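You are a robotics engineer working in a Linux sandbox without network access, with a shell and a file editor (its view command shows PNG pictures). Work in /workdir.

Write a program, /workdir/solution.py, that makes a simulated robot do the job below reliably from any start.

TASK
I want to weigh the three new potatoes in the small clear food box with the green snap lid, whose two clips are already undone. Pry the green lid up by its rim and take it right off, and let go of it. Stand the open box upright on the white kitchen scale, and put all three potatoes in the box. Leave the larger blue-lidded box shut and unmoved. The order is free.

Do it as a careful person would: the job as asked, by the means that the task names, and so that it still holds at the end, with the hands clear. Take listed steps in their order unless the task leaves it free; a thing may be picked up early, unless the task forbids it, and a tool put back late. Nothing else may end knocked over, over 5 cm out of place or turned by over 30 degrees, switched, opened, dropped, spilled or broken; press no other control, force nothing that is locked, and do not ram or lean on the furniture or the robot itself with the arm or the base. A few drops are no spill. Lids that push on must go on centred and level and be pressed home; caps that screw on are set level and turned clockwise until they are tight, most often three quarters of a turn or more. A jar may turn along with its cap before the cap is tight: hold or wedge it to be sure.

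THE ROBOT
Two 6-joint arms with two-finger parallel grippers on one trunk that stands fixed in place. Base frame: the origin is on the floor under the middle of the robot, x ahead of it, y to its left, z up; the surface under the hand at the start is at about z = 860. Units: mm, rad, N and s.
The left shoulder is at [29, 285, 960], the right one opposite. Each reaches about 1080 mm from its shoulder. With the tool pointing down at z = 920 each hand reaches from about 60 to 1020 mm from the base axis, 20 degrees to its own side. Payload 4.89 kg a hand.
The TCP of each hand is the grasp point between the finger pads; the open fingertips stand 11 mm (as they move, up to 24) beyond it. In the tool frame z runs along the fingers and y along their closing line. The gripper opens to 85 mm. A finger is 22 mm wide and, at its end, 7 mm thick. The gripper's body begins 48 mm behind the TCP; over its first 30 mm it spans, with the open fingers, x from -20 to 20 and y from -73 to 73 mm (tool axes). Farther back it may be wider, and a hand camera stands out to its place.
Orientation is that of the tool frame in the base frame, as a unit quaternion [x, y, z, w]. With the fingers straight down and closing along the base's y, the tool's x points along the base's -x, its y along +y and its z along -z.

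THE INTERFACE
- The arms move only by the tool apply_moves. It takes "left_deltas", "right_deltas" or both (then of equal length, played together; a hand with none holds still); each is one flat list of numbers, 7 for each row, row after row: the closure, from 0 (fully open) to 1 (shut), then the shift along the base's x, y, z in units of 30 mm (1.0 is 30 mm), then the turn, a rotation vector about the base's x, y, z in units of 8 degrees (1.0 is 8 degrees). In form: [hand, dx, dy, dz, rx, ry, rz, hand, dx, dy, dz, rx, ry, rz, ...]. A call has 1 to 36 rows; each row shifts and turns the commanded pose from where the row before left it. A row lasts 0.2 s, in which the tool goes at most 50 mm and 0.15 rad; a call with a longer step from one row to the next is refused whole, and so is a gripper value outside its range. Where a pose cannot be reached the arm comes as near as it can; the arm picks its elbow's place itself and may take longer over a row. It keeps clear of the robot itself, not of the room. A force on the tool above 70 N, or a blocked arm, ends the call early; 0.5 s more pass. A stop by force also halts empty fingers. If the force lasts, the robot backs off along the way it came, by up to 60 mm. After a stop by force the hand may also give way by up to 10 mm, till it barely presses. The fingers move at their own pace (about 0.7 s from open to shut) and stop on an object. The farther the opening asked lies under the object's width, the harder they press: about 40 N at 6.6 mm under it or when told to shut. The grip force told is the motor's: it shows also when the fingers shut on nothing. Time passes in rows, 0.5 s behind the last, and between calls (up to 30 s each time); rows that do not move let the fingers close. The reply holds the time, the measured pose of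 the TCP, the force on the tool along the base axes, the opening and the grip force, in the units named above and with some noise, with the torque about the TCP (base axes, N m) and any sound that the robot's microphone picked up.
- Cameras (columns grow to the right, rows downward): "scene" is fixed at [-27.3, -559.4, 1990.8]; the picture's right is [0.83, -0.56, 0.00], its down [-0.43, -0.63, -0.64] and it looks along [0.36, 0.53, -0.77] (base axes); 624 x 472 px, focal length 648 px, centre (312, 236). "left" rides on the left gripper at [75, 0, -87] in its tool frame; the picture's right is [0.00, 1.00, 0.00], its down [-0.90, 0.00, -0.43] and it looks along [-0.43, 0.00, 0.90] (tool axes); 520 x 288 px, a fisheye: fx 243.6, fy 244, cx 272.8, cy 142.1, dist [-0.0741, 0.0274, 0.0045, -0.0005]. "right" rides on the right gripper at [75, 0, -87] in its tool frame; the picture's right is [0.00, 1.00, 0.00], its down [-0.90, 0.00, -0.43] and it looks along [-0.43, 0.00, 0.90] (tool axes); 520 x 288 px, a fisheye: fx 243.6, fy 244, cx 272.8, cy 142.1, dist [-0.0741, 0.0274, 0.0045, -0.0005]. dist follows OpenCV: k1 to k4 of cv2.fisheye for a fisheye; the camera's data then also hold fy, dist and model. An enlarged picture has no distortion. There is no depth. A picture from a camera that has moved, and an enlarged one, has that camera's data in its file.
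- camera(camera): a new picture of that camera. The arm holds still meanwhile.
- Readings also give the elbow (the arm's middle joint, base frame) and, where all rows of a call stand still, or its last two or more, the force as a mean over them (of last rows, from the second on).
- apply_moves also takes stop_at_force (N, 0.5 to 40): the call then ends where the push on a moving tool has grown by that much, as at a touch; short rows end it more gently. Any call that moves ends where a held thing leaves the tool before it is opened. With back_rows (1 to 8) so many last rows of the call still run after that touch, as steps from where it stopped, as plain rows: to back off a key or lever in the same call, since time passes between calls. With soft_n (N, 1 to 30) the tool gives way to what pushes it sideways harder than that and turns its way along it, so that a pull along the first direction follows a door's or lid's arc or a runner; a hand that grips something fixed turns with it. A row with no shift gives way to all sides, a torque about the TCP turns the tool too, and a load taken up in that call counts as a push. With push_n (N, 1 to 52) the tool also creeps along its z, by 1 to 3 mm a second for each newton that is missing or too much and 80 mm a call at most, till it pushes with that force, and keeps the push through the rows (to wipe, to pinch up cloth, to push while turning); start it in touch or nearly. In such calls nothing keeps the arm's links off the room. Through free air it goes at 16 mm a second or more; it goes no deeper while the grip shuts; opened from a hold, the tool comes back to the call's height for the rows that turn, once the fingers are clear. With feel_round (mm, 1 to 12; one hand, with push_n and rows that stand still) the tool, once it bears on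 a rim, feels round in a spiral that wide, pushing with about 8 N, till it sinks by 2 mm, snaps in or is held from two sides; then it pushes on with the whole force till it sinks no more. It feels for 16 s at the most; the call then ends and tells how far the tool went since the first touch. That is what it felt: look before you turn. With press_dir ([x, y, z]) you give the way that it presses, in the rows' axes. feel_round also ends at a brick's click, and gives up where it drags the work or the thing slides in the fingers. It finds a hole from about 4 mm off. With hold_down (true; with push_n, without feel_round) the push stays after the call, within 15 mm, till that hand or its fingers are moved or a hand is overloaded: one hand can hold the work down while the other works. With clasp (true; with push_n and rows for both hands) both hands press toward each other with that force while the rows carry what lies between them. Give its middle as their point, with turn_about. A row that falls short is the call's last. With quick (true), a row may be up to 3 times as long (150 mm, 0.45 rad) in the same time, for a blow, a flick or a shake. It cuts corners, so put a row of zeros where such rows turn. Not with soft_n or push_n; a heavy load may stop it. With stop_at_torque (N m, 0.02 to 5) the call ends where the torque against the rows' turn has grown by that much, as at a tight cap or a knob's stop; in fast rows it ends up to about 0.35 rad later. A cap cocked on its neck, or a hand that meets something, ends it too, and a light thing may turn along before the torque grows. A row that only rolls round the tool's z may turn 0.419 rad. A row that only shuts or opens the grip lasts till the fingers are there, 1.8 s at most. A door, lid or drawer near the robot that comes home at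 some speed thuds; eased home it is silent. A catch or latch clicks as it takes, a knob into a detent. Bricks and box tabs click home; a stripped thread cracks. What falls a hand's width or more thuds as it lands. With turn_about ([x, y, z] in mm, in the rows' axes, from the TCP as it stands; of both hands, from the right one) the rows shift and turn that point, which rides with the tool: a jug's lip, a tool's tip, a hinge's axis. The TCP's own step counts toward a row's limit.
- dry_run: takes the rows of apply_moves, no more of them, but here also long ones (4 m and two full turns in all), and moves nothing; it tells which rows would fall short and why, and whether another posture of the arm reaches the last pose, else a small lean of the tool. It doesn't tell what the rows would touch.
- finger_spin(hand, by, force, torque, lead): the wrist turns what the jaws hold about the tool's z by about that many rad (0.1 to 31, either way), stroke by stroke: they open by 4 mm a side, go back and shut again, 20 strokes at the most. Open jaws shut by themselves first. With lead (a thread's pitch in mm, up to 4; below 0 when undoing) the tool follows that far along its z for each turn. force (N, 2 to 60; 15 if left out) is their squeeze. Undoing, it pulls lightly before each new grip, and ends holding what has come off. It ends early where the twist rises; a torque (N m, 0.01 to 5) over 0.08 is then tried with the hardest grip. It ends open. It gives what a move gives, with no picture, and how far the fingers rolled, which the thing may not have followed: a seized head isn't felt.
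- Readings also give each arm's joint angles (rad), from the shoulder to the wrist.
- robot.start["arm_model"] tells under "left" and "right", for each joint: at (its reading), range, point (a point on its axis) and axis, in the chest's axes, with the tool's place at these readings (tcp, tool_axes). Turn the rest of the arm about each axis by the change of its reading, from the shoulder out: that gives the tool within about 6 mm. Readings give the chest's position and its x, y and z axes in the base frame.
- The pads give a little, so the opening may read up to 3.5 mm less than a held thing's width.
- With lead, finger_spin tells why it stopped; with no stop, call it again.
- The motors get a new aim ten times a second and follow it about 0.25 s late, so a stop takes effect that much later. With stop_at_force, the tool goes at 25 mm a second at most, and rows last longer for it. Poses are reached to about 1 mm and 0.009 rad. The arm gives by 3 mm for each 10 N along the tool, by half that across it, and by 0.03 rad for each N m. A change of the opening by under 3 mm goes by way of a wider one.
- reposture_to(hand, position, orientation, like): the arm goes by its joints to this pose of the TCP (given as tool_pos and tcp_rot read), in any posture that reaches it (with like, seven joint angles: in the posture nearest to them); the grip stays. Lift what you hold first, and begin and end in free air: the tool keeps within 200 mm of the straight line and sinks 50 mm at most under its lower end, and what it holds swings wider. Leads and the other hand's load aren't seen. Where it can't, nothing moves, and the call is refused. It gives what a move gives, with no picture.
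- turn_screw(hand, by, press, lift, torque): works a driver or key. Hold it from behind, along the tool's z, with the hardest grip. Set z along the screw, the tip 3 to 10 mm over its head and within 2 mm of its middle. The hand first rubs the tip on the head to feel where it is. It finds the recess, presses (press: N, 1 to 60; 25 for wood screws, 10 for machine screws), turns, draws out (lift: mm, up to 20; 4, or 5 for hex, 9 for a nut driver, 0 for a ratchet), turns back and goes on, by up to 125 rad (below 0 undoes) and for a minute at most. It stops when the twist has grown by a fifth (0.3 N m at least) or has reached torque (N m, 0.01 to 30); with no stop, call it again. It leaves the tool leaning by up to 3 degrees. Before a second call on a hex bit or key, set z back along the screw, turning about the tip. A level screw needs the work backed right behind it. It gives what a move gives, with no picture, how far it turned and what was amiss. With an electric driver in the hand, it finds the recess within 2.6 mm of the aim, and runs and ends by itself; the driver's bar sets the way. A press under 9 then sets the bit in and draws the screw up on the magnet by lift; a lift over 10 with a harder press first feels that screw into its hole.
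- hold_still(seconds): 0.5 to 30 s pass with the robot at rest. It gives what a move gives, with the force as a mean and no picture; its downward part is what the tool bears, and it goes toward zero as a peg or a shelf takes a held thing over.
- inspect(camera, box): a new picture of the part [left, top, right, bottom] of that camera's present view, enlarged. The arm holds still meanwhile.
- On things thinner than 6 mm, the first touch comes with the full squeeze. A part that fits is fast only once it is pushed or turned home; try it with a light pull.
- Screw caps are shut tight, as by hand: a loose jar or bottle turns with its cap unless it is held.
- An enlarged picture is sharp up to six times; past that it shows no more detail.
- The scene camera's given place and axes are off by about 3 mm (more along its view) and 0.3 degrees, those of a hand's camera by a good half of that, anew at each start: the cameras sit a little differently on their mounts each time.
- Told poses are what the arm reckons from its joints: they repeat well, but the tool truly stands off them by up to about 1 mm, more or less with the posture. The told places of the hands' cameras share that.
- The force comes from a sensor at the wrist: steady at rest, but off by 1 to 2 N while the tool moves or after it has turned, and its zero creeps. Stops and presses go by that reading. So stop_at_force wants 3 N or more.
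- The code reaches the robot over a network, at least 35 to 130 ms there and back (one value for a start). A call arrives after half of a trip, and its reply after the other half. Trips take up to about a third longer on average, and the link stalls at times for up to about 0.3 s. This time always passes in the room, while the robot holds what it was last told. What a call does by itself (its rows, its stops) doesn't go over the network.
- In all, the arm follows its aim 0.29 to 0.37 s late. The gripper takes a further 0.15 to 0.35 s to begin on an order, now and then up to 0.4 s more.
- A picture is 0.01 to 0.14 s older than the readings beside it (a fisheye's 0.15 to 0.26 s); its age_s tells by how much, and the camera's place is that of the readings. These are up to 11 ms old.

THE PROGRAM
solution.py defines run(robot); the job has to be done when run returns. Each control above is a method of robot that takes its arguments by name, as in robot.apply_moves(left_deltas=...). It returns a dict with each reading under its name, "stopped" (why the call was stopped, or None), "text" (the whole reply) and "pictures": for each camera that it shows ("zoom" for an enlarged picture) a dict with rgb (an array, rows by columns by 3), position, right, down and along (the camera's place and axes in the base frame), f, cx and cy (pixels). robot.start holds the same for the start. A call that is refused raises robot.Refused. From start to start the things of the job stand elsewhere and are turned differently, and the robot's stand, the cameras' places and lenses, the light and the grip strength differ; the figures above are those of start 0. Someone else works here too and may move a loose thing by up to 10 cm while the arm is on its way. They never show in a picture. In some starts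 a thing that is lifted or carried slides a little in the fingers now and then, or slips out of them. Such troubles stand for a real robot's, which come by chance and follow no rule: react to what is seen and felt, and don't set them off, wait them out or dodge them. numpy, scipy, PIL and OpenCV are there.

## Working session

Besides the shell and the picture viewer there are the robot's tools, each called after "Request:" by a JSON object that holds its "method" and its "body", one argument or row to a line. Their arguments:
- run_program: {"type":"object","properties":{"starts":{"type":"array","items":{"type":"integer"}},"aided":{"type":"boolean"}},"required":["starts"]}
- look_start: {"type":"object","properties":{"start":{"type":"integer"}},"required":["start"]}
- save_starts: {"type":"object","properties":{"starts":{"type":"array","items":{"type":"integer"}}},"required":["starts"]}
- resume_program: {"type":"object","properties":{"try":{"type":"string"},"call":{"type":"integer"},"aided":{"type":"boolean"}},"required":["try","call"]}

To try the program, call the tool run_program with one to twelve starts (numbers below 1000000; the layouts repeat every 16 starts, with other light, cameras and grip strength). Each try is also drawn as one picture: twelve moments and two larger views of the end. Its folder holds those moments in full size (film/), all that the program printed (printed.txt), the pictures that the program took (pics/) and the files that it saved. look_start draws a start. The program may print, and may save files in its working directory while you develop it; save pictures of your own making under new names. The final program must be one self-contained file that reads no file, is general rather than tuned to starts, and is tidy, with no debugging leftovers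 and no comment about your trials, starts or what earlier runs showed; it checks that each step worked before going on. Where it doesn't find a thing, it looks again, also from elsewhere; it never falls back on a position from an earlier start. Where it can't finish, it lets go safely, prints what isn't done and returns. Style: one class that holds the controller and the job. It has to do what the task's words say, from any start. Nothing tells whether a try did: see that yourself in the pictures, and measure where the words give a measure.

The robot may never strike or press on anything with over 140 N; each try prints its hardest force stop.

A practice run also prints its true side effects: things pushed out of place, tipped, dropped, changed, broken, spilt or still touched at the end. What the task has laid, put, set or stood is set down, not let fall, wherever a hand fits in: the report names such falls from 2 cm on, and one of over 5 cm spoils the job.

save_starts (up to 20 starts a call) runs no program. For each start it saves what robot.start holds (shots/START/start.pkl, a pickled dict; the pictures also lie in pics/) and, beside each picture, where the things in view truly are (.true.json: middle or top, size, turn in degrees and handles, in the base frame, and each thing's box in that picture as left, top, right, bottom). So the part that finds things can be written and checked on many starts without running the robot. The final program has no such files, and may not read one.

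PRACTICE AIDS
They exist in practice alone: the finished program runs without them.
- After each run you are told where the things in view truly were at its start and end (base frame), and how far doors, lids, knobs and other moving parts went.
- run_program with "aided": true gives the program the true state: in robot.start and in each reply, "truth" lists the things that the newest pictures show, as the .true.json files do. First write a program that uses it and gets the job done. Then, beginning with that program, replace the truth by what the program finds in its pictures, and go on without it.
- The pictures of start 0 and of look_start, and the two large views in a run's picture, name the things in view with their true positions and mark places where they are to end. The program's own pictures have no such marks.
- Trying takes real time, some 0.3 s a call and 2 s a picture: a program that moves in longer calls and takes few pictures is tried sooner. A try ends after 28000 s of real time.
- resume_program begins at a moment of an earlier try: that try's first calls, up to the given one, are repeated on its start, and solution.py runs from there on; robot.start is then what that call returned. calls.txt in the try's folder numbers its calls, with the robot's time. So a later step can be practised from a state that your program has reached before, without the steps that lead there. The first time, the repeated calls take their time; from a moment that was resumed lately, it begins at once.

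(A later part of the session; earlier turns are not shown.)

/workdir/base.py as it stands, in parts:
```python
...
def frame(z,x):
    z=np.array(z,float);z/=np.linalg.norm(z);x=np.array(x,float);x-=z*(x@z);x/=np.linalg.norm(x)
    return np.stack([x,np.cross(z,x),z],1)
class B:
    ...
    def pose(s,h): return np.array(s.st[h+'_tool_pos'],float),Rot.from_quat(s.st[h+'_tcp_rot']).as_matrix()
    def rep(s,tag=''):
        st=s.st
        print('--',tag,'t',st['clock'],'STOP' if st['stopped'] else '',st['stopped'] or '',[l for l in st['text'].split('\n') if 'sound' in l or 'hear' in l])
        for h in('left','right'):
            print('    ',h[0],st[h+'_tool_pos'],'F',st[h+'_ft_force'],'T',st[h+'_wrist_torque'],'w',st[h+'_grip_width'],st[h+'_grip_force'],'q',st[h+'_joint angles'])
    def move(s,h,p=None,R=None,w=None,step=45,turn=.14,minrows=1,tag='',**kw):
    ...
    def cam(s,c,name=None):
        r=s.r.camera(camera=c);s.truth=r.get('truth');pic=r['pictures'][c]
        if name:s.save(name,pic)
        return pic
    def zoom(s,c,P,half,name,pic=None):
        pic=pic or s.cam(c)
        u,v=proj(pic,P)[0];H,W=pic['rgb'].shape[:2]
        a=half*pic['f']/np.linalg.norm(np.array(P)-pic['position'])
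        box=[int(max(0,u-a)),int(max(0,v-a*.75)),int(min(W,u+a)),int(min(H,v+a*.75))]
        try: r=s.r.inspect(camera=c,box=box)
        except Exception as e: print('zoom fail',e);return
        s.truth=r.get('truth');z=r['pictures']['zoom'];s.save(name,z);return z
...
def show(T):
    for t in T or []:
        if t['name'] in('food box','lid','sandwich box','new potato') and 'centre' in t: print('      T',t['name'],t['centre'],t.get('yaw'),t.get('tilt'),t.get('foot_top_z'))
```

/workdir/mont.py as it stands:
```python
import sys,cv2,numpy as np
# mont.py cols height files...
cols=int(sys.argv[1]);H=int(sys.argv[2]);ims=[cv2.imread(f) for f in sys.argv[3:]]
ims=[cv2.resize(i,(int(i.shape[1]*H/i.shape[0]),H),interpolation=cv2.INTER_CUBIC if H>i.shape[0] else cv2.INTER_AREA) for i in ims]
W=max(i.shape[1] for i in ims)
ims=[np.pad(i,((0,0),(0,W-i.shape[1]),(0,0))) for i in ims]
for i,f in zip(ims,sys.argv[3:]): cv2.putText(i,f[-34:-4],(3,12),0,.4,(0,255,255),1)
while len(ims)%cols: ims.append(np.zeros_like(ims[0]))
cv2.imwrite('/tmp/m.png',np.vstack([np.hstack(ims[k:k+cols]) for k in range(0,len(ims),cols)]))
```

Request:
{"method": "run_program", "body": {
  "starts": [8],
  "aided": true
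}}

```text
start 8: the program ran to its end; ended at 18 s after 15 calls; force stops 0; side effects: food box is still touched; picture: runs/003_start8/film.png
truly, at the start (base frame, mm): food box middle [400.0, -100.0, 954.0], turned -180.0 degrees; kitchen scale pan top [588.0, 145.0, 878.0], turned -90.0 degrees; new potato middle [242.0, -27.0, 877.0], turned 144.0 degrees; food box top [400.0, -100.0, 928.0], turned -180.0 degrees; new potato middle [236.0, 165.0, 877.0], turned -40.0 degrees; new potato middle [383.0, 230.0, 876.0], turned -103.0 degrees; green-lidded food box clip middle [498.0, -100.0, 989.0], turned to 100.0 degrees (shut 0.0, open 100.0); lid middle [400.0, -100.0, 983.0], turned -180.0 degrees; measuring jug middle [535.0, -295.0, 932.0], turned -90.0 degrees; toaster lever middle [711.0, -130.0, 986.0], slid to -0.0 (shut 0.0, open 76.0); green-lidded food box clip middle [302.0, -100.0, 989.0], turned to 100.0 degrees (shut 0.0, open 100.0); sandwich box clip middle [495.0, -100.0, 912.0], turned to 0.0 degrees (shut 0.0, open 100.0); kitchen scale middle [570.0, 145.0, 869.0], turned -90.0 degrees; lid middle [400.0, -100.0, 919.0], turned -180.0 degrees; slice of bread middle [580.0, 366.0, 873.0]; toaster browning dial middle [602.0, -160.0, 898.0], turned to 100.0 degrees (shut 0.0, open 250.0)
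truly, at the end (base frame, mm): food box middle [400.0, -100.0, 954.0], turned -180.0 degrees; kitchen scale pan top [588.0, 145.0, 878.0], turned -90.0 degrees; new potato middle [242.0, -27.0, 877.0], turned 144.0 degrees; food box top [400.0, -100.0, 928.0], turned -180.0 degrees; new potato middle [236.0, 165.0, 877.0], turned -40.0 degrees; new potato middle [383.0, 230.0, 876.0], turned -103.0 degrees; lid middle [400.0, -100.0, 919.0], turned -180.0 degrees; lid middle [400.0, -100.0, 983.0], turned -180.0 degrees; sandwich box clip middle [305.0, -100.0, 912.0], turned to 0.0 degrees (shut 0.0, open 100.0); green-lidded food box clip middle [302.0, -100.0, 989.0], turned to 100.0 degrees (shut 0.0, open 100.0); sandwich box middle [400.0, -100.0, 890.0], turned -180.0 degrees; sandwich box clip middle [495.0, -100.0, 912.0], turned to 0.0 degrees (shut 0.0, open 100.0); green-lidded food box clip middle [498.0, -100.0, 989.0], turned to 100.0 degrees (shut 0.0, open 100.0); kitchen scale tare button middle [484.0, 90.0, 879.0], slid to -0.0 (shut 0.0, open 2.0); kitchen scale middle [570.0, 145.0, 869.0], turned -90.0 degrees; toaster cancel button middle [605.0, -100.0, 898.0], slid to -0.0 (shut 0.0, open 2.0)
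truly, parts that move: green-lidded food box clip turns from 0 (shut) to 100 (open) degrees: 100 at the start, 100 to 100 on the way, 100 at the end; toaster lever slides from 0 (shut) to 76 (open) mm: -0 at the start, -0 to -0 on the way, -0 at the end; green-lidded food box clip turns from 0 (shut) to 100 (open) degrees: 100 at the start, 100 to 100 on the way, 100 at the end; sandwich box clip turns from 0 (shut) to 100 (open) degrees: 0 at the start, 0 to 0 on the way, 0 at the end; toaster browning dial turns from 0 (shut) to 250 (open) degrees: 100 at the start, 100 to 100 on the way, 100 at the end; kitchen scale tare button slides from 0 (shut) to 2 (open) mm: -0 at the start, -0 to -0 on the way, -0 at the end; sandwich box clip turns from 0 (shut) to 100 (open) degrees: 0 at the start, 0 to 0 on the way, 0 at the end; sandwich box clip turns from 0 (shut) to 100 (open) degrees: 0 at the start, 0 to 0 on the way, 0 at the end
.298, 0.0, 2.058, 1.393, 0.469, -0.405]
     r [503.4, -246.0, 1235.5] F [-0.5, 0.3, -0.5] T [-0.03, -0.08, 0.0] w 85.2 0.1 q [0.089, -0.056, 0.0, 1.386, 1.33, 1.571, 0.089]
[ 1.14720658e+00 -6.43575725e-02  1.14298414e-22  2.03760284e+00
 -3.93565512e-02 -2.67881871e+00  4.00257920e-01] 6.4608705260017e-12 [[  60.1        -419.9         960.        ]
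 [ -65.72053595 -363.11723207  960.        ]
 [ -65.72053595 -363.11723207  960.        ]
 [  42.41431572 -441.98408859 1384.08603231]
 [ 190.77331971 -113.15642151 1230.55739883]
 [  74.99449982  -60.95293081 1230.57794421]
 [ 155.61983465 -100.00059999 1121.15123397]]
-- repo right t 8.2   []
     l [430.5, 129.6, 1154.4] F [-3.3, 0.7, -0.5] T [-0.1, -0.21, 0.47] w 85.2 0.0 q [-0.173, -0.297, 0.0, 2.058, 1.398, 0.471, -0.4]
     r [295.3, -100.3, 1094.0] F [3.5, 0.7, -1.0] T [0.06, 0.07, -0.04] w 85.2 0.1 q [1.145, -0.065, 0.0, 2.035, -0.047, -2.676, 0.408]
-- right t 10.0   []
     l [430.5, 129.6, 1154.5] F [-3.7, 0.1, -1.4] T [-0.17, -0.26, 0.54] w 85.2 0.1 q [-0.173, -0.297, 0.0, 2.058, 1.398, 0.471, -0.398]
     r [294.2, -99.8, 946.0] F [2.4, 0.0, -0.2] T [0.08, 0.16, 0.08] w 85.2 0.1 q [1.15, 0.178, 0.0, 2.251, 0.428, -2.681, 0.393]
-- left t 11.7   []
     l [429.9, 50.5, 1014.1] F [-3.4, -0.7, 0.0] T [0.07, -0.21, 0.5] w 85.2 0.0 q [0.044, 0.0, 0.0, 2.36, 2.45, 0.436, 0.096]
     r [294.4, -99.8, 946.2] F [3.3, 0.2, -1.0] T [0.07, 0.06, 0.04] w 85.2 0.0 q [1.148, 0.176, 0.0, 2.25, 0.419, -2.677, 0.396]
-- right t 15.2   []
     l [429.9, 50.8, 1013.9] F [-3.1, -0.2, 0.3] T [0.09, -0.24, 0.46] w 85.2 0.1 q [0.042, 0.002, 0.0, 2.361, 2.456, 0.435, 0.098]
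     r [360.2, -100.2, 945.4] F [-0.6, -0.2, 0.3] T [0.02, 0.02, 0.02] w 85.2 0.1 q [0.953, 0.161, 0.0, 2.257, 0.529, -2.496, 0.251]
-- right t 17.7   []
     l [429.9, 50.7, 1013.9] F [-3.8, 0.2, -0.5] T [-0.05, -0.25, 0.55] w 85.2 0.1 q [0.042, 0.002, 0.0, 2.361, 2.456, 0.435, 0.098]
     r [360.0, -100.4, 945.6] F [0.2, -0.5, 0.4] T [0.0, 0.04, 0.05] w 77.7 36.4 q [0.955, 0.162, 0.0, 2.255, 0.527, -2.501, 0.253]
      T food box [400.0, -100.0, 954.0] -180.0 0 [924.0, 985.0]
      T new potato [242.0, -27.0, 877.0] 144.0 0 [860.0, 893.0]
      T new potato [236.0, 165.0, 877.0] -40.0 0 [860.0, 894.0]
      T new potato [383.0, 230.0, 876.0] -103.0 0 [860.0, 893.0]
      T lid [400.0, -100.0, 919.0] -180.0 0 [911.0, 928.0]
      T lid [400.0, -100.0, 983.0] -180.0 0 [975.0, 992.0]
      T sandwich box [400.0, -100.0, 890.0] -180.0 0 [860.0, 921.0]
```

```bash
cd /workdir; d=runs/003_start8; python3 mont.py 3 400 $d/{r_pre,r_pre2,l_pre,l_in,l_hold}.png $d/film/11*
```

```text
(no output)
```

View /tmp/m.png

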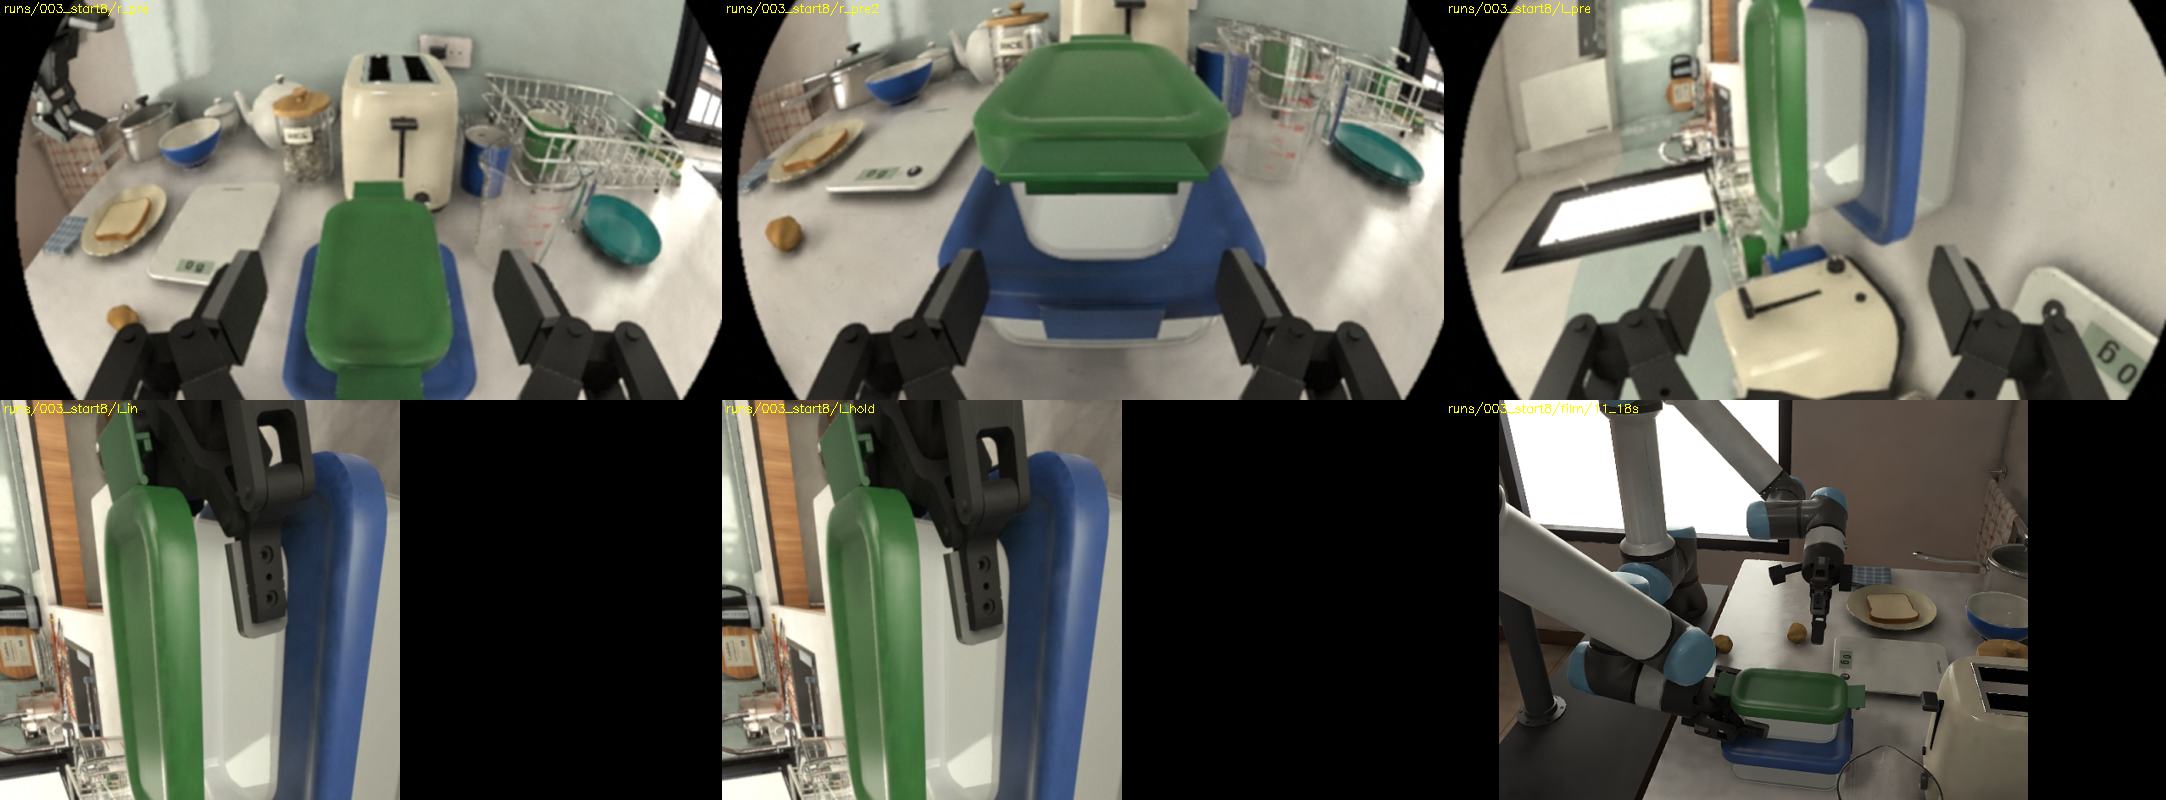

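```bash
cd /workdir; cat > e3.py <<'E'
def run(robot):
    b=B(robot);S=robot.start
    c=np.array([400,-100,924.]);u=np.array([1.,0,0]);v=np.array([0,1.,0]);Z=np.array([0,0,1.])
    th=np.radians(22);z=-v*np.cos(th)-Z*np.sin(th);up=-v*np.sin(th)+Z*np.cos(th);RL=frame(z,-u)
    o=c+v*49+Z*51+u*5
    g=o+z*(6.5-24)+up*10
    b.move('left',g-z*30,RL,w=36)
    b.move('left',g,RL,stop_at_force=5)
    b.zoom('left',o,60,'a0')
    b.move('left',w=0)
    b.zoom('left',o,60,'a1');show(b.truth)
    hinge=c-v*45+Z*61
    for i,a in enumerate([2,4,6,8,10,13,16,20]):
        Q=Rot.from_rotvec(u*np.radians(a)).as_matrix()
        b.move('left',hinge+Q@(g-hinge),Q@RL,minrows=3,tag=f'pry{a}')
        print([l for l in b.st['text'].split('\n') if not l.startswith(('left','right','chest','clock'))])
        b.cam('right',f'p{i}');show([t for t in b.truth if t['name']!='new potato'])
    b.zoom('scene',c+Z*50,160,'s')
E
cat base.py e3.py > solution.py
```

```text
(no output)
```

Request:
{"method": "resume_program", "body": {
  "try": "003_start8",
  "call": 15,
  "aided": true
}}

```text
start 8: the program ran to its end; ended at 36 s after 25 calls; force stops 0; side effects: food box is still touched; food box/cap is still touched; picture: runs/004_start8/film.png
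truly, at the start (base frame, mm): food box middle [400.0, -100.0, 954.0], turned -180.0 degrees; kitchen scale pan top [588.0, 145.0, 878.0], turned -90.0 degrees; new potato middle [242.0, -27.0, 877.0], turned 144.0 degrees; food box top [400.0, -100.0, 928.0], turned -180.0 degrees; new potato middle [236.0, 165.0, 877.0], turned -40.0 degrees; new potato middle [383.0, 230.0, 876.0], turned -103.0 degrees; green-lidded food box clip middle [498.0, -100.0, 989.0], turned to 100.0 degrees (shut 0.0, open 100.0); lid middle [400.0, -100.0, 983.0], turned -180.0 degrees; measuring jug middle [535.0, -295.0, 932.0], turned -90.0 degrees; toaster lever middle [711.0, -130.0, 986.0], slid to -0.0 (shut 0.0, open 76.0); green-lidded food box clip middle [302.0, -100.0, 989.0], turned to 100.0 degrees (shut 0.0, open 100.0); sandwich box clip middle [495.0, -100.0, 912.0], turned to 0.0 degrees (shut 0.0, open 100.0); kitchen scale middle [570.0, 145.0, 869.0], turned -90.0 degrees; lid middle [400.0, -100.0, 919.0], turned -180.0 degrees; slice of bread middle [580.0, 366.0, 873.0]; toaster browning dial middle [602.0, -160.0, 898.0], turned to 100.0 degrees (shut 0.0, open 250.0)
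truly, at the end (base frame, mm): food box middle [401.0, -99.0, 954.0], turned -180.0 degrees; kitchen scale pan top [588.0, 145.0, 878.0], turned -90.0 degrees; new potato middle [242.0, -27.0, 877.0], turned 144.0 degrees; food box top [401.0, -99.0, 928.0], turned -180.0 degrees; new potato middle [236.0, 165.0, 877.0], turned -40.0 degrees; new potato middle [383.0, 230.0, 876.0], turned -103.0 degrees; lid middle [400.0, -100.0, 919.0], turned -180.0 degrees; lid middle [401.0, -103.0, 998.0], turned 180.0 degrees; sandwich box clip middle [305.0, -100.0, 912.0], turned to 0.0 degrees (shut 0.0, open 100.0); sandwich box middle [400.0, -100.0, 890.0], turned -180.0 degrees; green-lidded food box clip middle [303.0, -105.0, 1003.0], turned to 99.9 degrees (shut 0.0, open 100.0); green-lidded food box clip middle [499.0, -105.0, 1003.0], turned to 99.9 degrees (shut 0.0, open 100.0); sandwich box clip middle [495.0, -100.0, 912.0], turned to 0.0 degrees (shut 0.0, open 100.0); kitchen scale tare button middle [484.0, 90.0, 879.0], slid to -0.0 (shut 0.0, open 2.0); toaster cancel button middle [605.0, -100.0, 898.0], slid to -0.0 (shut 0.0, open 2.0); measuring jug middle [535.0, -295.0, 932.0], turned -90.0 degrees
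truly, parts that move: green-lidded food box clip turns from 0 (shut) to 100 (open) degrees: 100 at the start, 99.9 to 100 on the way, 99.9 at the end; toaster lever slides from 0 (shut) to 76 (open) mm: -0 at the start, -0 to -0 on the way, -0 at the end; green-lidded food box clip turns from 0 (shut) to 100 (open) degrees: 100 at the start, 100 to 100 on the way, 100 at the end; sandwich box clip turns from 0 (shut) to 100 (open) degrees: 0 at the start, 0 to 0 on the way, 0 at the end; toaster browning dial turns from 0 (shut) to 250 (open) degrees: 100 at the start, 100 to 100 on the way, 100 at the end; kitchen scale tare button slides from 0 (shut) to 2 (open) mm: -0 at the start, -0 to -0 on the way, -0 at the end; sandwich box clip turns from 0 (shut) to 100 (open) degrees: 0 at the start, 0 to 0 on the way, 0 at the end; sandwich box clip turns from 0 (shut) to 100 (open) degrees: 0 at the start, 0 to 0 on the way, 0 at the end
.6] T [0.31, -0.02, -0.05] w 77.7 36.8 q [0.955, 0.162, 0.0, 2.253, 0.527, -2.503, 0.262]
[]
      T food box [401.0, -101.0, 955.0] 180.0 1 [924.0, 985.0]
      T lid [400.0, -100.0, 919.0] -180.0 0 [911.0, 928.0]
      T lid [401.0, -102.0, 989.0] 180.0 8 [974.0, 1004.0]
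      T sandwich box [400.0, -100.0, 890.0] -180.0 0 [860.0, 921.0]
-- pry10 t 31.2   []
     l [404.8, -41.9, 1009.7] F [-0.5, 0.1, 1.1] T [-0.21, 0.14, -0.18] w 19.2 36.9 q [0.325, 0.126, 0.0, 2.271, 2.869, 0.642, 0.567]
     r [360.1, -100.3, 945.4] F [0.9, -0.9, 0.6] T [-0.01, 0.03, 0.13] w 77.7 36.7 q [0.953, 0.161, 0.0, 2.257, 0.529, -2.499, 0.253]
[]
      T food box [400.0, -100.0, 954.0] -180.0 0 [924.0, 985.0]
      T lid [400.0, -100.0, 919.0] -180.0 0 [911.0, 928.0]
      T lid [401.0, -102.0, 991.0] -180.0 11 [973.0, 1008.0]
      T sandwich box [400.0, -100.0, 890.0] -180.0 0 [860.0, 921.0]
-- pry13 t 32.8   []
     l [405.0, -42.8, 1014.5] F [-0.2, -1.2, 2.2] T [-0.29, -0.07, 0.04] w 19.2 35.9 q [0.34, 0.099, 0.0, 2.246, 2.798, 0.686, 0.56]
     r [360.2, -99.9, 945.7] F [1.1, 1.1, 0.7] T [0.01, 0.11, 0.01] w 77.7 36.4 q [0.955, 0.162, 0.0, 2.255, 0.527, -2.501, 0.255]
[]
      T food box [401.0, -100.0, 954.0] -180.0 0 [924.0, 985.0]
      T lid [400.0, -100.0, 919.0] -180.0 0 [911.0, 928.0]
      T lid [401.0, -102.0, 993.0] -180.0 13 [973.0, 1012.0]
      T sandwich box [400.0, -100.0, 890.0] -180.0 0 [860.0, 921.0]
-- pry16 t 34.3   []
     l [404.8, -44.5, 1019.8] F [0.2, -3.0, 2.0] T [-0.34, 0.13, 0.09] w 19.2 37.1 q [0.36, 0.075, 0.0, 2.21, 2.707, 0.738, 0.546]
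     r [360.2, -99.5, 945.7] F [0.3, 1.8, 0.9] T [0.0, 0.12, -0.02] w 77.7 36.3 q [0.956, 0.166, 0.0, 2.251, 0.525, -2.506, 0.255]
[]
      T food box [401.0, -100.0, 954.0] 180.0 0 [924.0, 985.0]
      T lid [400.0, -100.0, 919.0] -180.0 0 [911.0, 928.0]
      T lid [401.0, -103.0, 995.0] 180.0 16 [973.0, 1017.0]
      T sandwich box [400.0, -100.0, 890.0] -180.0 0 [860.0, 921.0]
-- pry20 t 35.8   []
     l [405.0, -46.9, 1026.8] F [-1.1, -4.0, 1.1] T [-0.38, 0.11, -0.01] w 19.2 36.9 q [0.389, 0.052, 0.0, 2.161, 2.611, 0.81, 0.55]
     r [360.7, -99.1, 945.7] F [1.8, 3.4, 0.7] T [-0.02, 0.09, 0.0] w 77.7 36.5 q [0.955, 0.164, 0.0, 2.251, 0.527, -2.501, 0.253]
[]
      T food box [401.0, -99.0, 954.0] -180.0 0 [924.0, 985.0]
      T lid [400.0, -100.0, 919.0] -180.0 0 [911.0, 928.0]
      T lid [401.0, -103.0, 998.0] 180.0 20 [973.0, 1023.0]
      T sandwich box [400.0, -100.0, 890.0] -180.0 0 [860.0, 921.0]
```

```bash
cd /workdir; d=runs/004_start8; head -46 $d/printed.txt | grep -v -e potato -e sandwich -e 919.0 | sed 's/ q \[.*//'; python3 mont.py 3 360 $d/{a0,a1,p1,p3,p7,s}.png
```

```text
-- left t 19.9   []
     l [405.2, -11.1, 1001.9] F [-3.1, -0.2, -0.7] T [-0.06, -0.2, 0.48] w 36.3 0.1
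     r [360.3, -100.5, 945.6] F [-0.1, 0.1, 0.3] T [0.0, 0.01, 0.01] w 77.7 36.9
-- left t 21.8   []
     l [404.5, -38.1, 991.4] F [-0.3, 0.6, 0.2] T [0.01, -0.02, 0.05] w 36.3 0.0
     r [360.3, -100.4, 945.6] F [-0.3, -0.2, 0.0] T [0.01, -0.06, 0.04] w 77.7 36.2
-- left t 23.6   []
     l [404.5, -38.0, 991.3] F [-1.0, 1.0, 0.5] T [-0.02, -0.04, 0.08] w 19.2 36.2
     r [360.3, -100.4, 945.7] F [-0.2, -0.8, 0.8] T [0.12, 0.0, 0.07] w 77.7 36.5
      T food box [400.0, -100.0, 954.0] -180.0 0 [924.0, 985.0]
      T lid [400.0, -101.0, 983.0] -180.0 0 [975.0, 992.0]
-- pry2 t 25.2   []
     l [405.1, -38.7, 993.2] F [-1.3, 0.8, -4.4] T [-0.39, -0.13, -0.01] w 19.2 36.7
     r [360.5, -100.1, 946.3] F [0.9, -0.8, 2.9] T [0.63, 0.02, -0.05] w 77.7 36.8
[]
      T food box [401.0, -101.0, 955.0] 180.0 1 [924.0, 986.0]
      T lid [401.0, -101.0, 984.0] 180.0 1 [975.0, 994.0]
-- pry4 t 26.7   ['heard: pop']
     l [405.0, -39.1, 999.5] F [-0.6, 1.5, -1.0] T [-0.21, -0.03, 0.02] w 19.2 36.7
     r [360.2, -100.8, 945.7] F [0.1, -2.1, 1.7] T [0.26, 0.02, -0.04] w 77.7 35.7
['heard: pop']
      T food box [400.0, -101.0, 954.0] 180.0 0 [924.0, 985.0]
      T lid [400.0, -101.0, 987.0] 180.0 5 [974.0, 999.0]
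-- pry6 t 28.2   []
     l [405.2, -39.8, 1002.1] F [-1.8, 2.9, 0.6] T [-0.22, 0.08, -0.18] w 19.2 36.7
     r [360.5, -100.8, 945.7] F [1.3, -2.5, 1.7] T [0.28, -0.02, -0.05] w 77.7 36.7
[]
      T food box [401.0, -101.0, 955.0] 180.0 1 [924.0, 985.0]
      T lid [401.0, -101.0, 988.0] -180.0 6 [974.0, 1002.0]
-- pry8 t 29.7   []
     l [405.1, -40.1, 1005.4] F [-0.9, 3.1, -0.6] T [-0.23, 0.05, -0.08] w 19.2 36.5
     r [360.5, -100.4, 945.7] F [1.1, -1.9, 2.6] T [0.31, -0.02, -0.05] w 77.7 36.8
[]
      T food box [401.0, -101.0, 955.0] 180.0 1 [924.0, 985.0]
```

View /tmp/m.png

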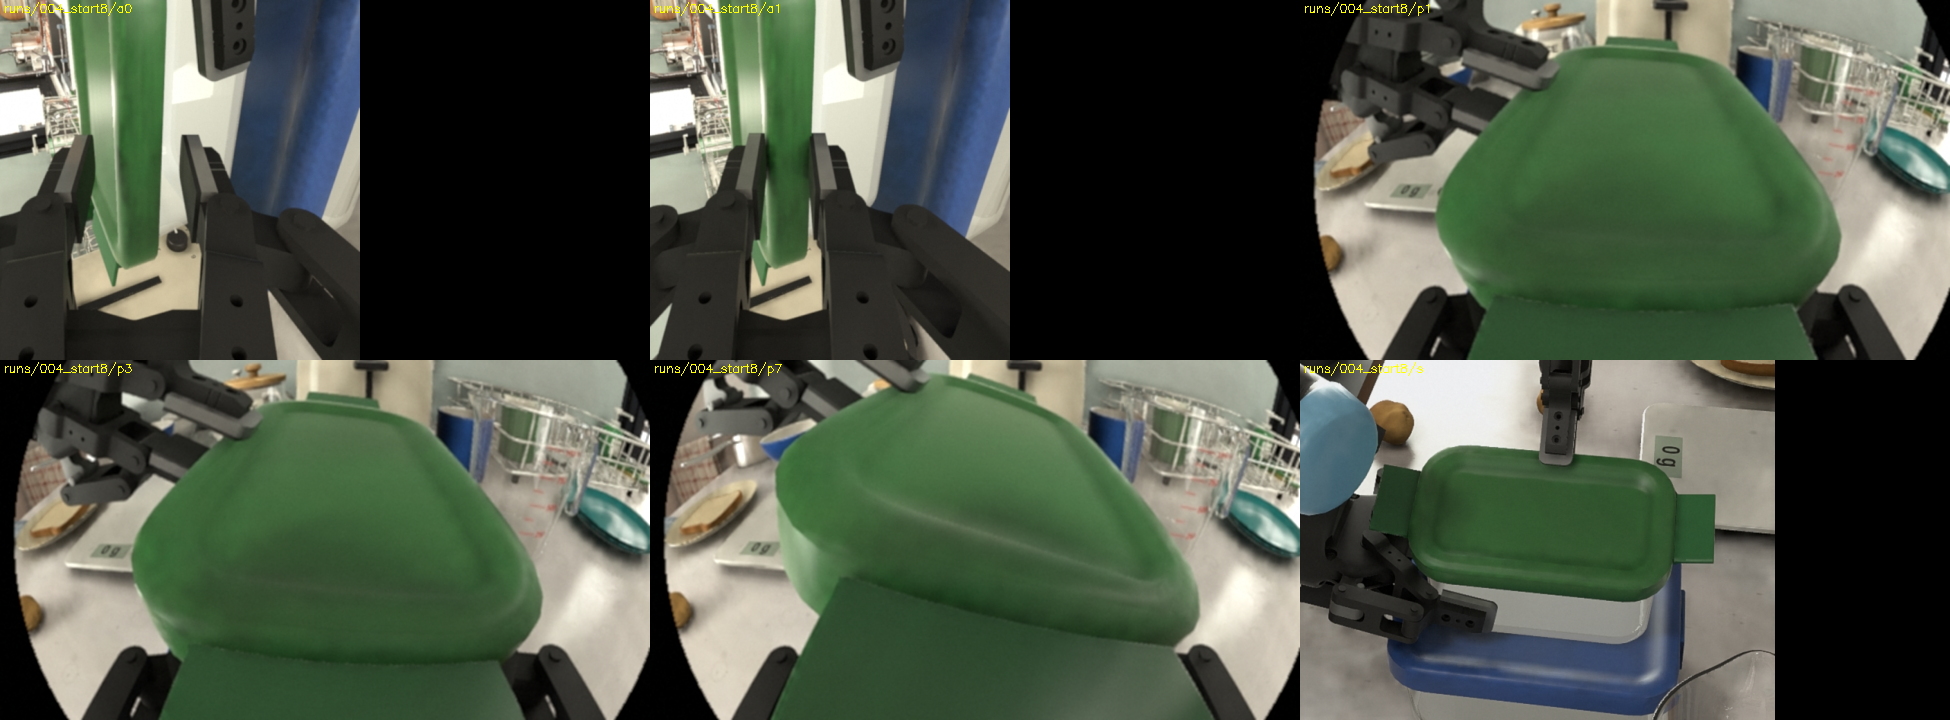

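```bash
cd /workdir; sed -i "s/,'q',st\[h+'_joint angles'\])/)/; s/        for h in('left','right'):\$/        for h in getattr(s,'hs',('left','right')):/" base.py; cat > e4.py <<'E'
def run(robot):
    b=B(robot);S=robot.start;b.hs=['left']
    c=np.array([400,-100,924.]);u=np.array([1.,0,0]);v=np.array([0,1.,0]);Z=np.array([0,0,1.])
    p,R=b.pose('left')
    th=np.radians(33);z=-v*np.cos(th)-Z*np.sin(th);up=-v*np.sin(th)+Z*np.cos(th);RL=frame(z,-u)
    b.move('left',p+Z*25,step=10)
    b.move('left',[340,110,1040],RL,step=25)
    o=np.array([340,100,860+19.]);g=o+z*(6.5-24)+up*10
    b.move('left',g+Z*12,RL,step=25)
    b.move('left',g-Z*1,RL,step=2,stop_at_force=3)
    b.cam('left','a0');show(b.truth)
    b.move('left',w=27)
    b.move('left',g+v*20+Z*4,step=4)
    b.cam('left','a1');show(b.truth)
    b.move('left',g+v*20+Z*200)
    b.move('right',w=85)
    b.move('right',c-u*105+Z*22,step=10)
    b.move('right',c-u*130+Z*200-v*150)
    D=frame(-Z,-u)
    b.move('left',c+v*42+Z*160+u*0,D,w=35)
    b.cam('left','a2');show(b.truth)
    b.move('left',c+v*42+Z*65,D,stop_at_force=6)
    b.move('left',w=0)
    b.cam('left','a3');show(b.truth)
    b.move('left',c+v*42+Z*85,D,step=10)
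    b.cam('left','a4');show(b.truth)
    s=np.array([588,145,878.])
    b.move('left',s+v*42+Z*(85+46),D,step=25)
    b.move('left',s+v*42+Z*(75),D,step=25)
    b.move('left',s+v*42+Z*(60),D,step=2,stop_at_force=3)
    b.cam('left','a5');show(b.truth)
    b.move('left',w=30)
    b.move('left',s+v*42+Z*160,D)
    b.move('left',s+Z*160-u*20,D,w=85)
    b.cam('left','a6');show(b.truth)
    b.zoom('left',s+Z*30,150,'a7')
    b.zoom('scene',s+Z*30,150,'a8')
E
cat base.py e4.py > solution.py
```

```text
(no output)
```

Request:
{"method": "resume_program", "body": {
  "try": "004_start8",
  "call": 40,
  "aided": true
}}

```text
start 8: the program ran to its end; ended at 76 s after 31 calls; force stops 0; side effects: none; picture: runs/005_start8/film.png
truly, at the start (base frame, mm): food box middle [400.0, -100.0, 954.0], turned -180.0 degrees; kitchen scale pan top [588.0, 145.0, 878.0], turned -90.0 degrees; new potato middle [242.0, -27.0, 877.0], turned 144.0 degrees; food box top [400.0, -100.0, 928.0], turned -180.0 degrees; new potato middle [236.0, 165.0, 877.0], turned -40.0 degrees; new potato middle [383.0, 230.0, 876.0], turned -103.0 degrees; green-lidded food box clip middle [498.0, -100.0, 989.0], turned to 100.0 degrees (shut 0.0, open 100.0); lid middle [400.0, -100.0, 983.0], turned -180.0 degrees; measuring jug middle [535.0, -295.0, 932.0], turned -90.0 degrees; toaster lever middle [711.0, -130.0, 986.0], slid to -0.0 (shut 0.0, open 76.0); green-lidded food box clip middle [302.0, -100.0, 989.0], turned to 100.0 degrees (shut 0.0, open 100.0); sandwich box clip middle [495.0, -100.0, 912.0], turned to 0.0 degrees (shut 0.0, open 100.0); kitchen scale middle [570.0, 145.0, 869.0], turned -90.0 degrees; lid middle [400.0, -100.0, 919.0],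 turned -180.0 degrees; slice of bread middle [580.0, 366.0, 873.0]; toaster browning dial middle [602.0, -160.0, 898.0], turned to 100.0 degrees (shut 0.0, open 250.0)
truly, at the end (base frame, mm): food box middle [588.0, 147.0, 908.0], turned 180.0 degrees; kitchen scale pan top [588.0, 145.0, 878.0], turned -90.0 degrees; new potato middle [242.0, -27.0, 877.0], turned 144.0 degrees; food box top [588.0, 147.0, 882.0], turned 180.0 degrees; new potato middle [236.0, 165.0, 877.0], turned -40.0 degrees; new potato middle [383.0, 230.0, 876.0], turned -103.0 degrees; kitchen scale middle [570.0, 145.0, 869.0], turned -90.0 degrees; kitchen scale tare button middle [484.0, 90.0, 879.0], slid to -0.0 (shut 0.0, open 2.0); rice jar lid middle [735.0, 25.0, 1002.0], turned 180.0 degrees; green-lidded food box clip middle [336.0, -259.0, 898.0], turned to 97.7 degrees (shut 0.0, open 100.0); rice jar middle [735.0, 25.0, 925.0], turned -90.0 degrees; sandwich box clip middle [305.0, -100.0, 912.0], turned to 0.0 degrees (shut 0.0, open 100.0); slice of bread middle [580.0, 366.0, 873.0]; lid middle [430.0, -231.0, 901.0], turned -161.0 degrees; bread plate middle [580.0, 365.0, 870.0], turned 180.0 degrees; lid middle [400.0, -100.0, 919.0], turned -180.0 degrees
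truly, parts that move: green-lidded food box clip turns from 0 (shut) to 100 (open) degrees: 100 at the start, 99.9 to 100 on the way, 99.9 at the end; toaster lever slides from 0 (shut) to 76 (open) mm: -0 at the start, -0 to -0 on the way, -0 at the end; green-lidded food box clip turns from 0 (shut) to 100 (open) degrees: 100 at the start, 100 to 100 on the way, 100 at the end; sandwich box clip turns from 0 (shut) to 100 (open) degrees: 0 at the start, 0 to 0 on the way, 0 at the end; toaster browning dial turns from 0 (shut) to 250 (open) degrees: 100 at the start, 100 to 100 on the way, 100 at the end; kitchen scale tare button slides from 0 (shut) to 2 (open) mm: -0 at the start, -0 to -0 on the way, -0 at the end; toaster cancel button slides from 0 (shut) to 2 (open) mm: -0 at the start, -0 to -0 on the way, -0 at the end; green-lidded food box clip turns from 0 (shut) to 100 (open) degrees: 100 at the start, 99.9 to 100 on the way, 99.9 at the end
34.8 0.0
-- left t 63.0   []
     l [400.3, -58.3, 990.6] F [-0.2, -1.2, 2.6] T [-0.31, -0.01, -0.02] w 8.1 36.6
      T food box [401.0, -99.0, 955.0] 180.0 1 [924.0, 986.0]
      T new potato [242.0, -27.0, 877.0] 144.0 0 [860.0, 893.0]
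      T new potato [236.0, 165.0, 877.0] -40.0 0 [860.0, 894.0]
      T new potato [383.0, 230.0, 876.0] -103.0 0 [860.0, 893.0]
      T lid [400.0, -100.0, 919.0] -180.0 0 [911.0, 928.0]
      T sandwich box [400.0, -100.0, 890.0] -180.0 0 [860.0, 921.0]
      T lid [418.0, -241.0, 908.0] -144.0 148 [859.0, 957.0]
-- left t 64.3   []
     l [400.0, -57.3, 1007.4] F [-0.5, -0.4, -1.2] T [0.08, -0.08, -0.03] w 7.2 36.8
      T food box [401.0, -96.0, 968.0] -180.0 7 [932.0, 1003.0]
      T new potato [242.0, -27.0, 877.0] 144.0 0 [860.0, 893.0]
      T new potato [236.0, 165.0, 877.0] -40.0 0 [860.0, 894.0]
      T new potato [383.0, 230.0, 876.0] -103.0 0 [860.0, 893.0]
      T lid [400.0, -100.0, 919.0] -180.0 0 [911.0, 928.0]
      T sandwich box [400.0, -100.0, 890.0] -180.0 0 [860.0, 921.0]
      T lid [430.0, -231.0, 901.0] -161.0 133 [860.0, 942.0]
-- left t 67.8   []
     l [588.4, 187.2, 1008.6] F [-0.1, -0.4, -0.8] T [0.07, -0.02, 0.0] w 7.2 37.2
-- left t 69.1   []
     l [587.9, 186.7, 953.5] F [-0.4, 0.1, -0.3] T [0.02, -0.07, 0.01] w 7.2 36.9
-- left t 70.4 STOP stopped in row 3 (left hand): the force on the tool changed by as much as was asked; the commanded pose now lies on the row's line, as far along as the tool got []
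     l [587.8, 186.7, 950.7] F [0.0, -0.3, 0.2] T [0.04, 0.01, 0.01] w 7.2 36.9
      T food box [588.0, 148.0, 912.0] 180.0 6 [877.0, 947.0]
      T new potato [236.0, 165.0, 877.0] -40.0 0 [860.0, 894.0]
      T new potato [383.0, 230.0, 876.0] -103.0 0 [860.0, 893.0]
      T lid [430.0, -231.0, 901.0] -161.0 133 [860.0, 942.0]
      T lid [400.0, -100.0, 919.0] -180.0 0 [911.0, 928.0]
-- left t 71.9   []
     l [587.8, 186.6, 950.7] F [0.1, -0.6, -0.5] T [0.09, 0.03, 0.01] w 30.0 0.1
-- left t 73.1   []
     l [588.3, 186.6, 1038.2] F [0.7, -1.1, -0.7] T [0.15, 0.1, 0.0] w 30.0 0.1
-- left t 74.8   []
     l [568.0, 145.3, 1038.2] F [0.6, 0.4, -0.1] T [-0.06, 0.1, -0.02] w 85.2 0.2
      T food box [588.0, 147.0, 908.0] 180.0 0 [878.0, 939.0]
      T new potato [236.0, 165.0, 877.0] -40.0 0 [860.0, 894.0]
      T new potato [383.0, 230.0, 876.0] -103.0 0 [860.0, 893.0]
      T lid [430.0, -231.0, 901.0] -161.0 133 [860.0, 942.0]
      T lid [400.0, -100.0, 919.0] -180.0 0 [911.0, 928.0]
```

```bash
cd /workdir; d=runs/005_start8; head -60 $d/printed.txt | grep -v -e potato -e sandwich -e 919.0 | cut -c1-220; python3 mont.py 3 360 $d/{a0,a2,a4,a6,a7,a8}.png $d/film/{01,03,06}*
```

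```text
-- left t 37.5   []
     l [404.6, -49.5, 1046.4] F [-0.7, -11.4, -9.3] T [-0.19, 0.05, 0.01] w 17.7 36.4
-- left t 38.9 STOP stopped in row 4 (left hand): the held thing left the tool; the commanded pose is now the measured one []
     l [389.4, -6.3, 1049.2] F [0.3, 0.7, 1.2] T [0.03, 0.05, -0.09] w 0.0 29.4
-- left t 41.2   []
     l [340.3, 109.0, 909.5] F [0.3, 0.5, 0.4] T [0.02, 0.05, -0.05] w 0.0 30.0
-- left t 43.4   []
     l [340.9, 108.7, 896.4] F [0.0, 0.1, 0.2] T [0.0, -0.03, -0.02] w 0.0 29.5
      T food box [401.0, -99.0, 960.0] -178.0 5 [922.0, 997.0]
      T lid [397.0, -108.0, 997.0] 180.0 8 [976.0, 1019.0]
-- left t 45.0   []
     l [340.9, 108.7, 896.3] F [-0.1, -0.1, -0.2] T [-0.04, -0.03, -0.01] w 26.7 0.1
-- left t 47.0   []
     l [339.9, 129.2, 901.5] F [-0.6, -1.0, -0.8] T [-0.04, -0.06, 0.08] w 26.7 0.0
      T food box [401.0, -99.0, 960.0] -178.0 5 [922.0, 997.0]
      T lid [397.0, -108.0, 997.0] 180.0 8 [976.0, 1019.0]
-- left t 48.9   []
     l [339.1, 129.1, 1096.2] F [-0.8, 0.2, -0.8] T [-0.14, -0.06, 0.06] w 26.7 0.0
-- right t 50.0   []
     l [340.0, 129.2, 1096.0] F [-0.4, 0.1, -0.8] T [-0.12, -0.02, 0.04] w 26.7 0.1
-- right t 52.1   []
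     l [340.0, 129.2, 1096.0] F [0.0, 0.2, -0.5] T [-0.12, -0.04, -0.01] w 26.7 0.0
-- right t 54.4   []
     l [339.9, 128.8, 1096.1] F [0.1, -0.4, -0.7] T [-0.07, 0.01, 0.01] w 26.7 0.0
-- left t 56.8   []
     l [399.7, -58.1, 1084.5] F [2.3, 0.0, -0.1] T [-0.06, 0.31, -0.07] w 34.8 0.1
      T food box [401.0, -100.0, 954.0] 180.0 0 [924.0, 985.0]
      T lid [406.0, -131.0, 988.0] -172.0 14 [968.0, 1008.0]
-- left t 61.5   []
     l [399.9, -58.0, 989.3] F [-0.3, 0.8, 0.5] T [-0.09, -0.07, -0.01] w 34.8 0.0
-- left t 63.0   []
     l [400.3, -58.3, 990.6] F [-0.2, -1.2, 2.6] T [-0.31, -0.01, -0.02] w 8.1 36.6
      T food box [401.0, -99.0, 955.0] 180.0 1 [924.0, 986.0]
      T lid [418.0, -241.0, 908.0] -144.0 148 [859.0, 957.0]
-- left t 64.3   []
     l [400.0, -57.3, 1007.4] F [-0.5, -0.4, -1.2] T [0.08, -0.08, -0.03] w 7.2 36.8
      T food box [401.0, -96.0, 968.0] -180.0 7 [932.0, 1003.0]
```

View /tmp/m.png

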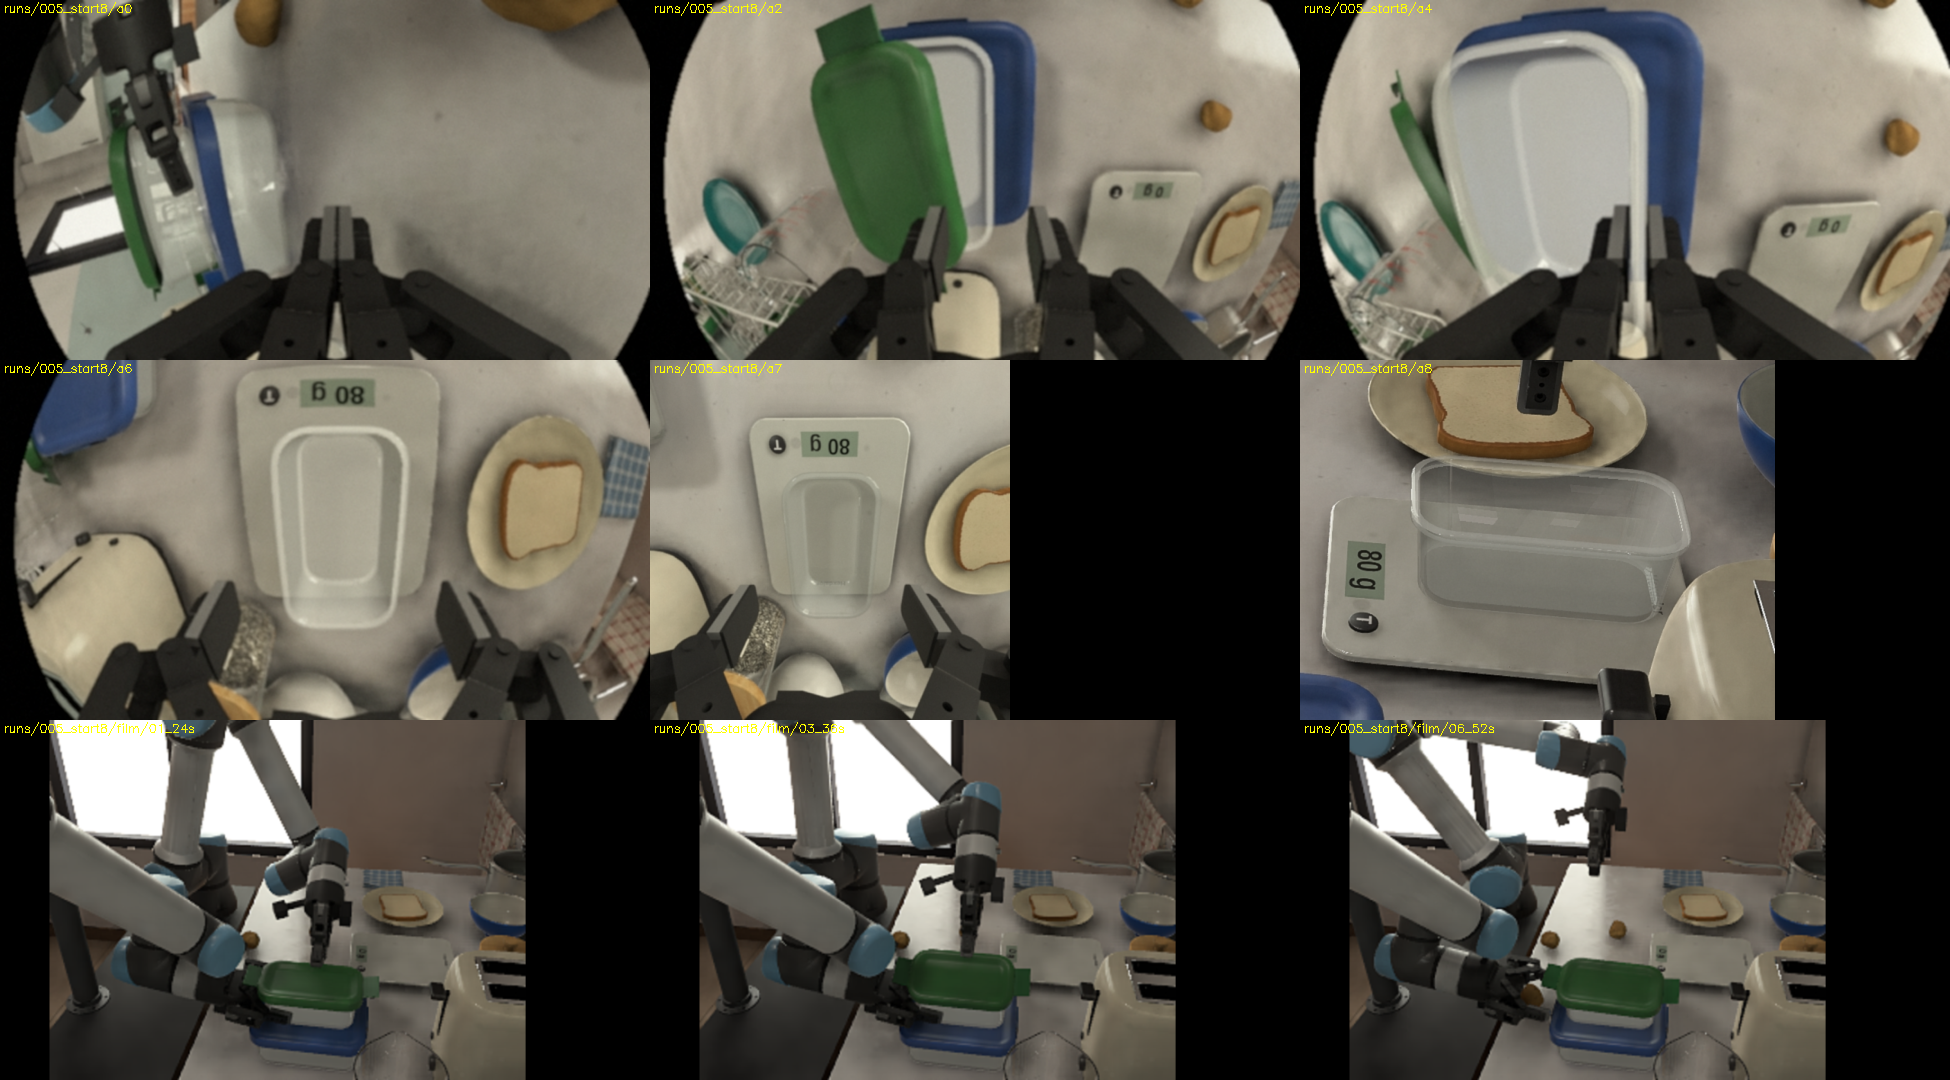

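```bash
cd /workdir; sed -n 15,30p runs/004_start8/calls.txt | tr '\n' ';'; cat >> base.py <<'E'
def showl(T):
    show([t for t in T if t['name']=='food box' or (t['name']=='lid' and t['size'][0]<180)])
E
cat > e5.py <<'E'
def run(robot):
    b=B(robot);S=robot.start;b.hs=['left']
    c=np.array([400,-100,924.]);u=np.array([1.,0,0]);v=np.array([0,1.,0]);Z=np.array([0,0,1.])
    p,R=b.pose('left')
    for i in range(1,9):
        b.move('left',p+Z*3*i,R,minrows=2)
        b.cam('right',f'p{i}');showl(b.truth)
E
cat base.py e5.py > solution.py
```

```text
15 18.1 s camera;16 19.9 s apply_moves;17 21.8 s apply_moves;18 21.9 s camera;19 22.0 s inspect;20 23.6 s apply_moves;21 23.8 s camera;22 23.9 s inspect;23 25.2 s apply_moves;24 25.4 s camera;25 26.7 s apply_moves;26 26.9 s camera;27 28.2 s apply_moves;28 28.4 s camera;29 29.7 s apply_moves;30 29.8 s camera;
```

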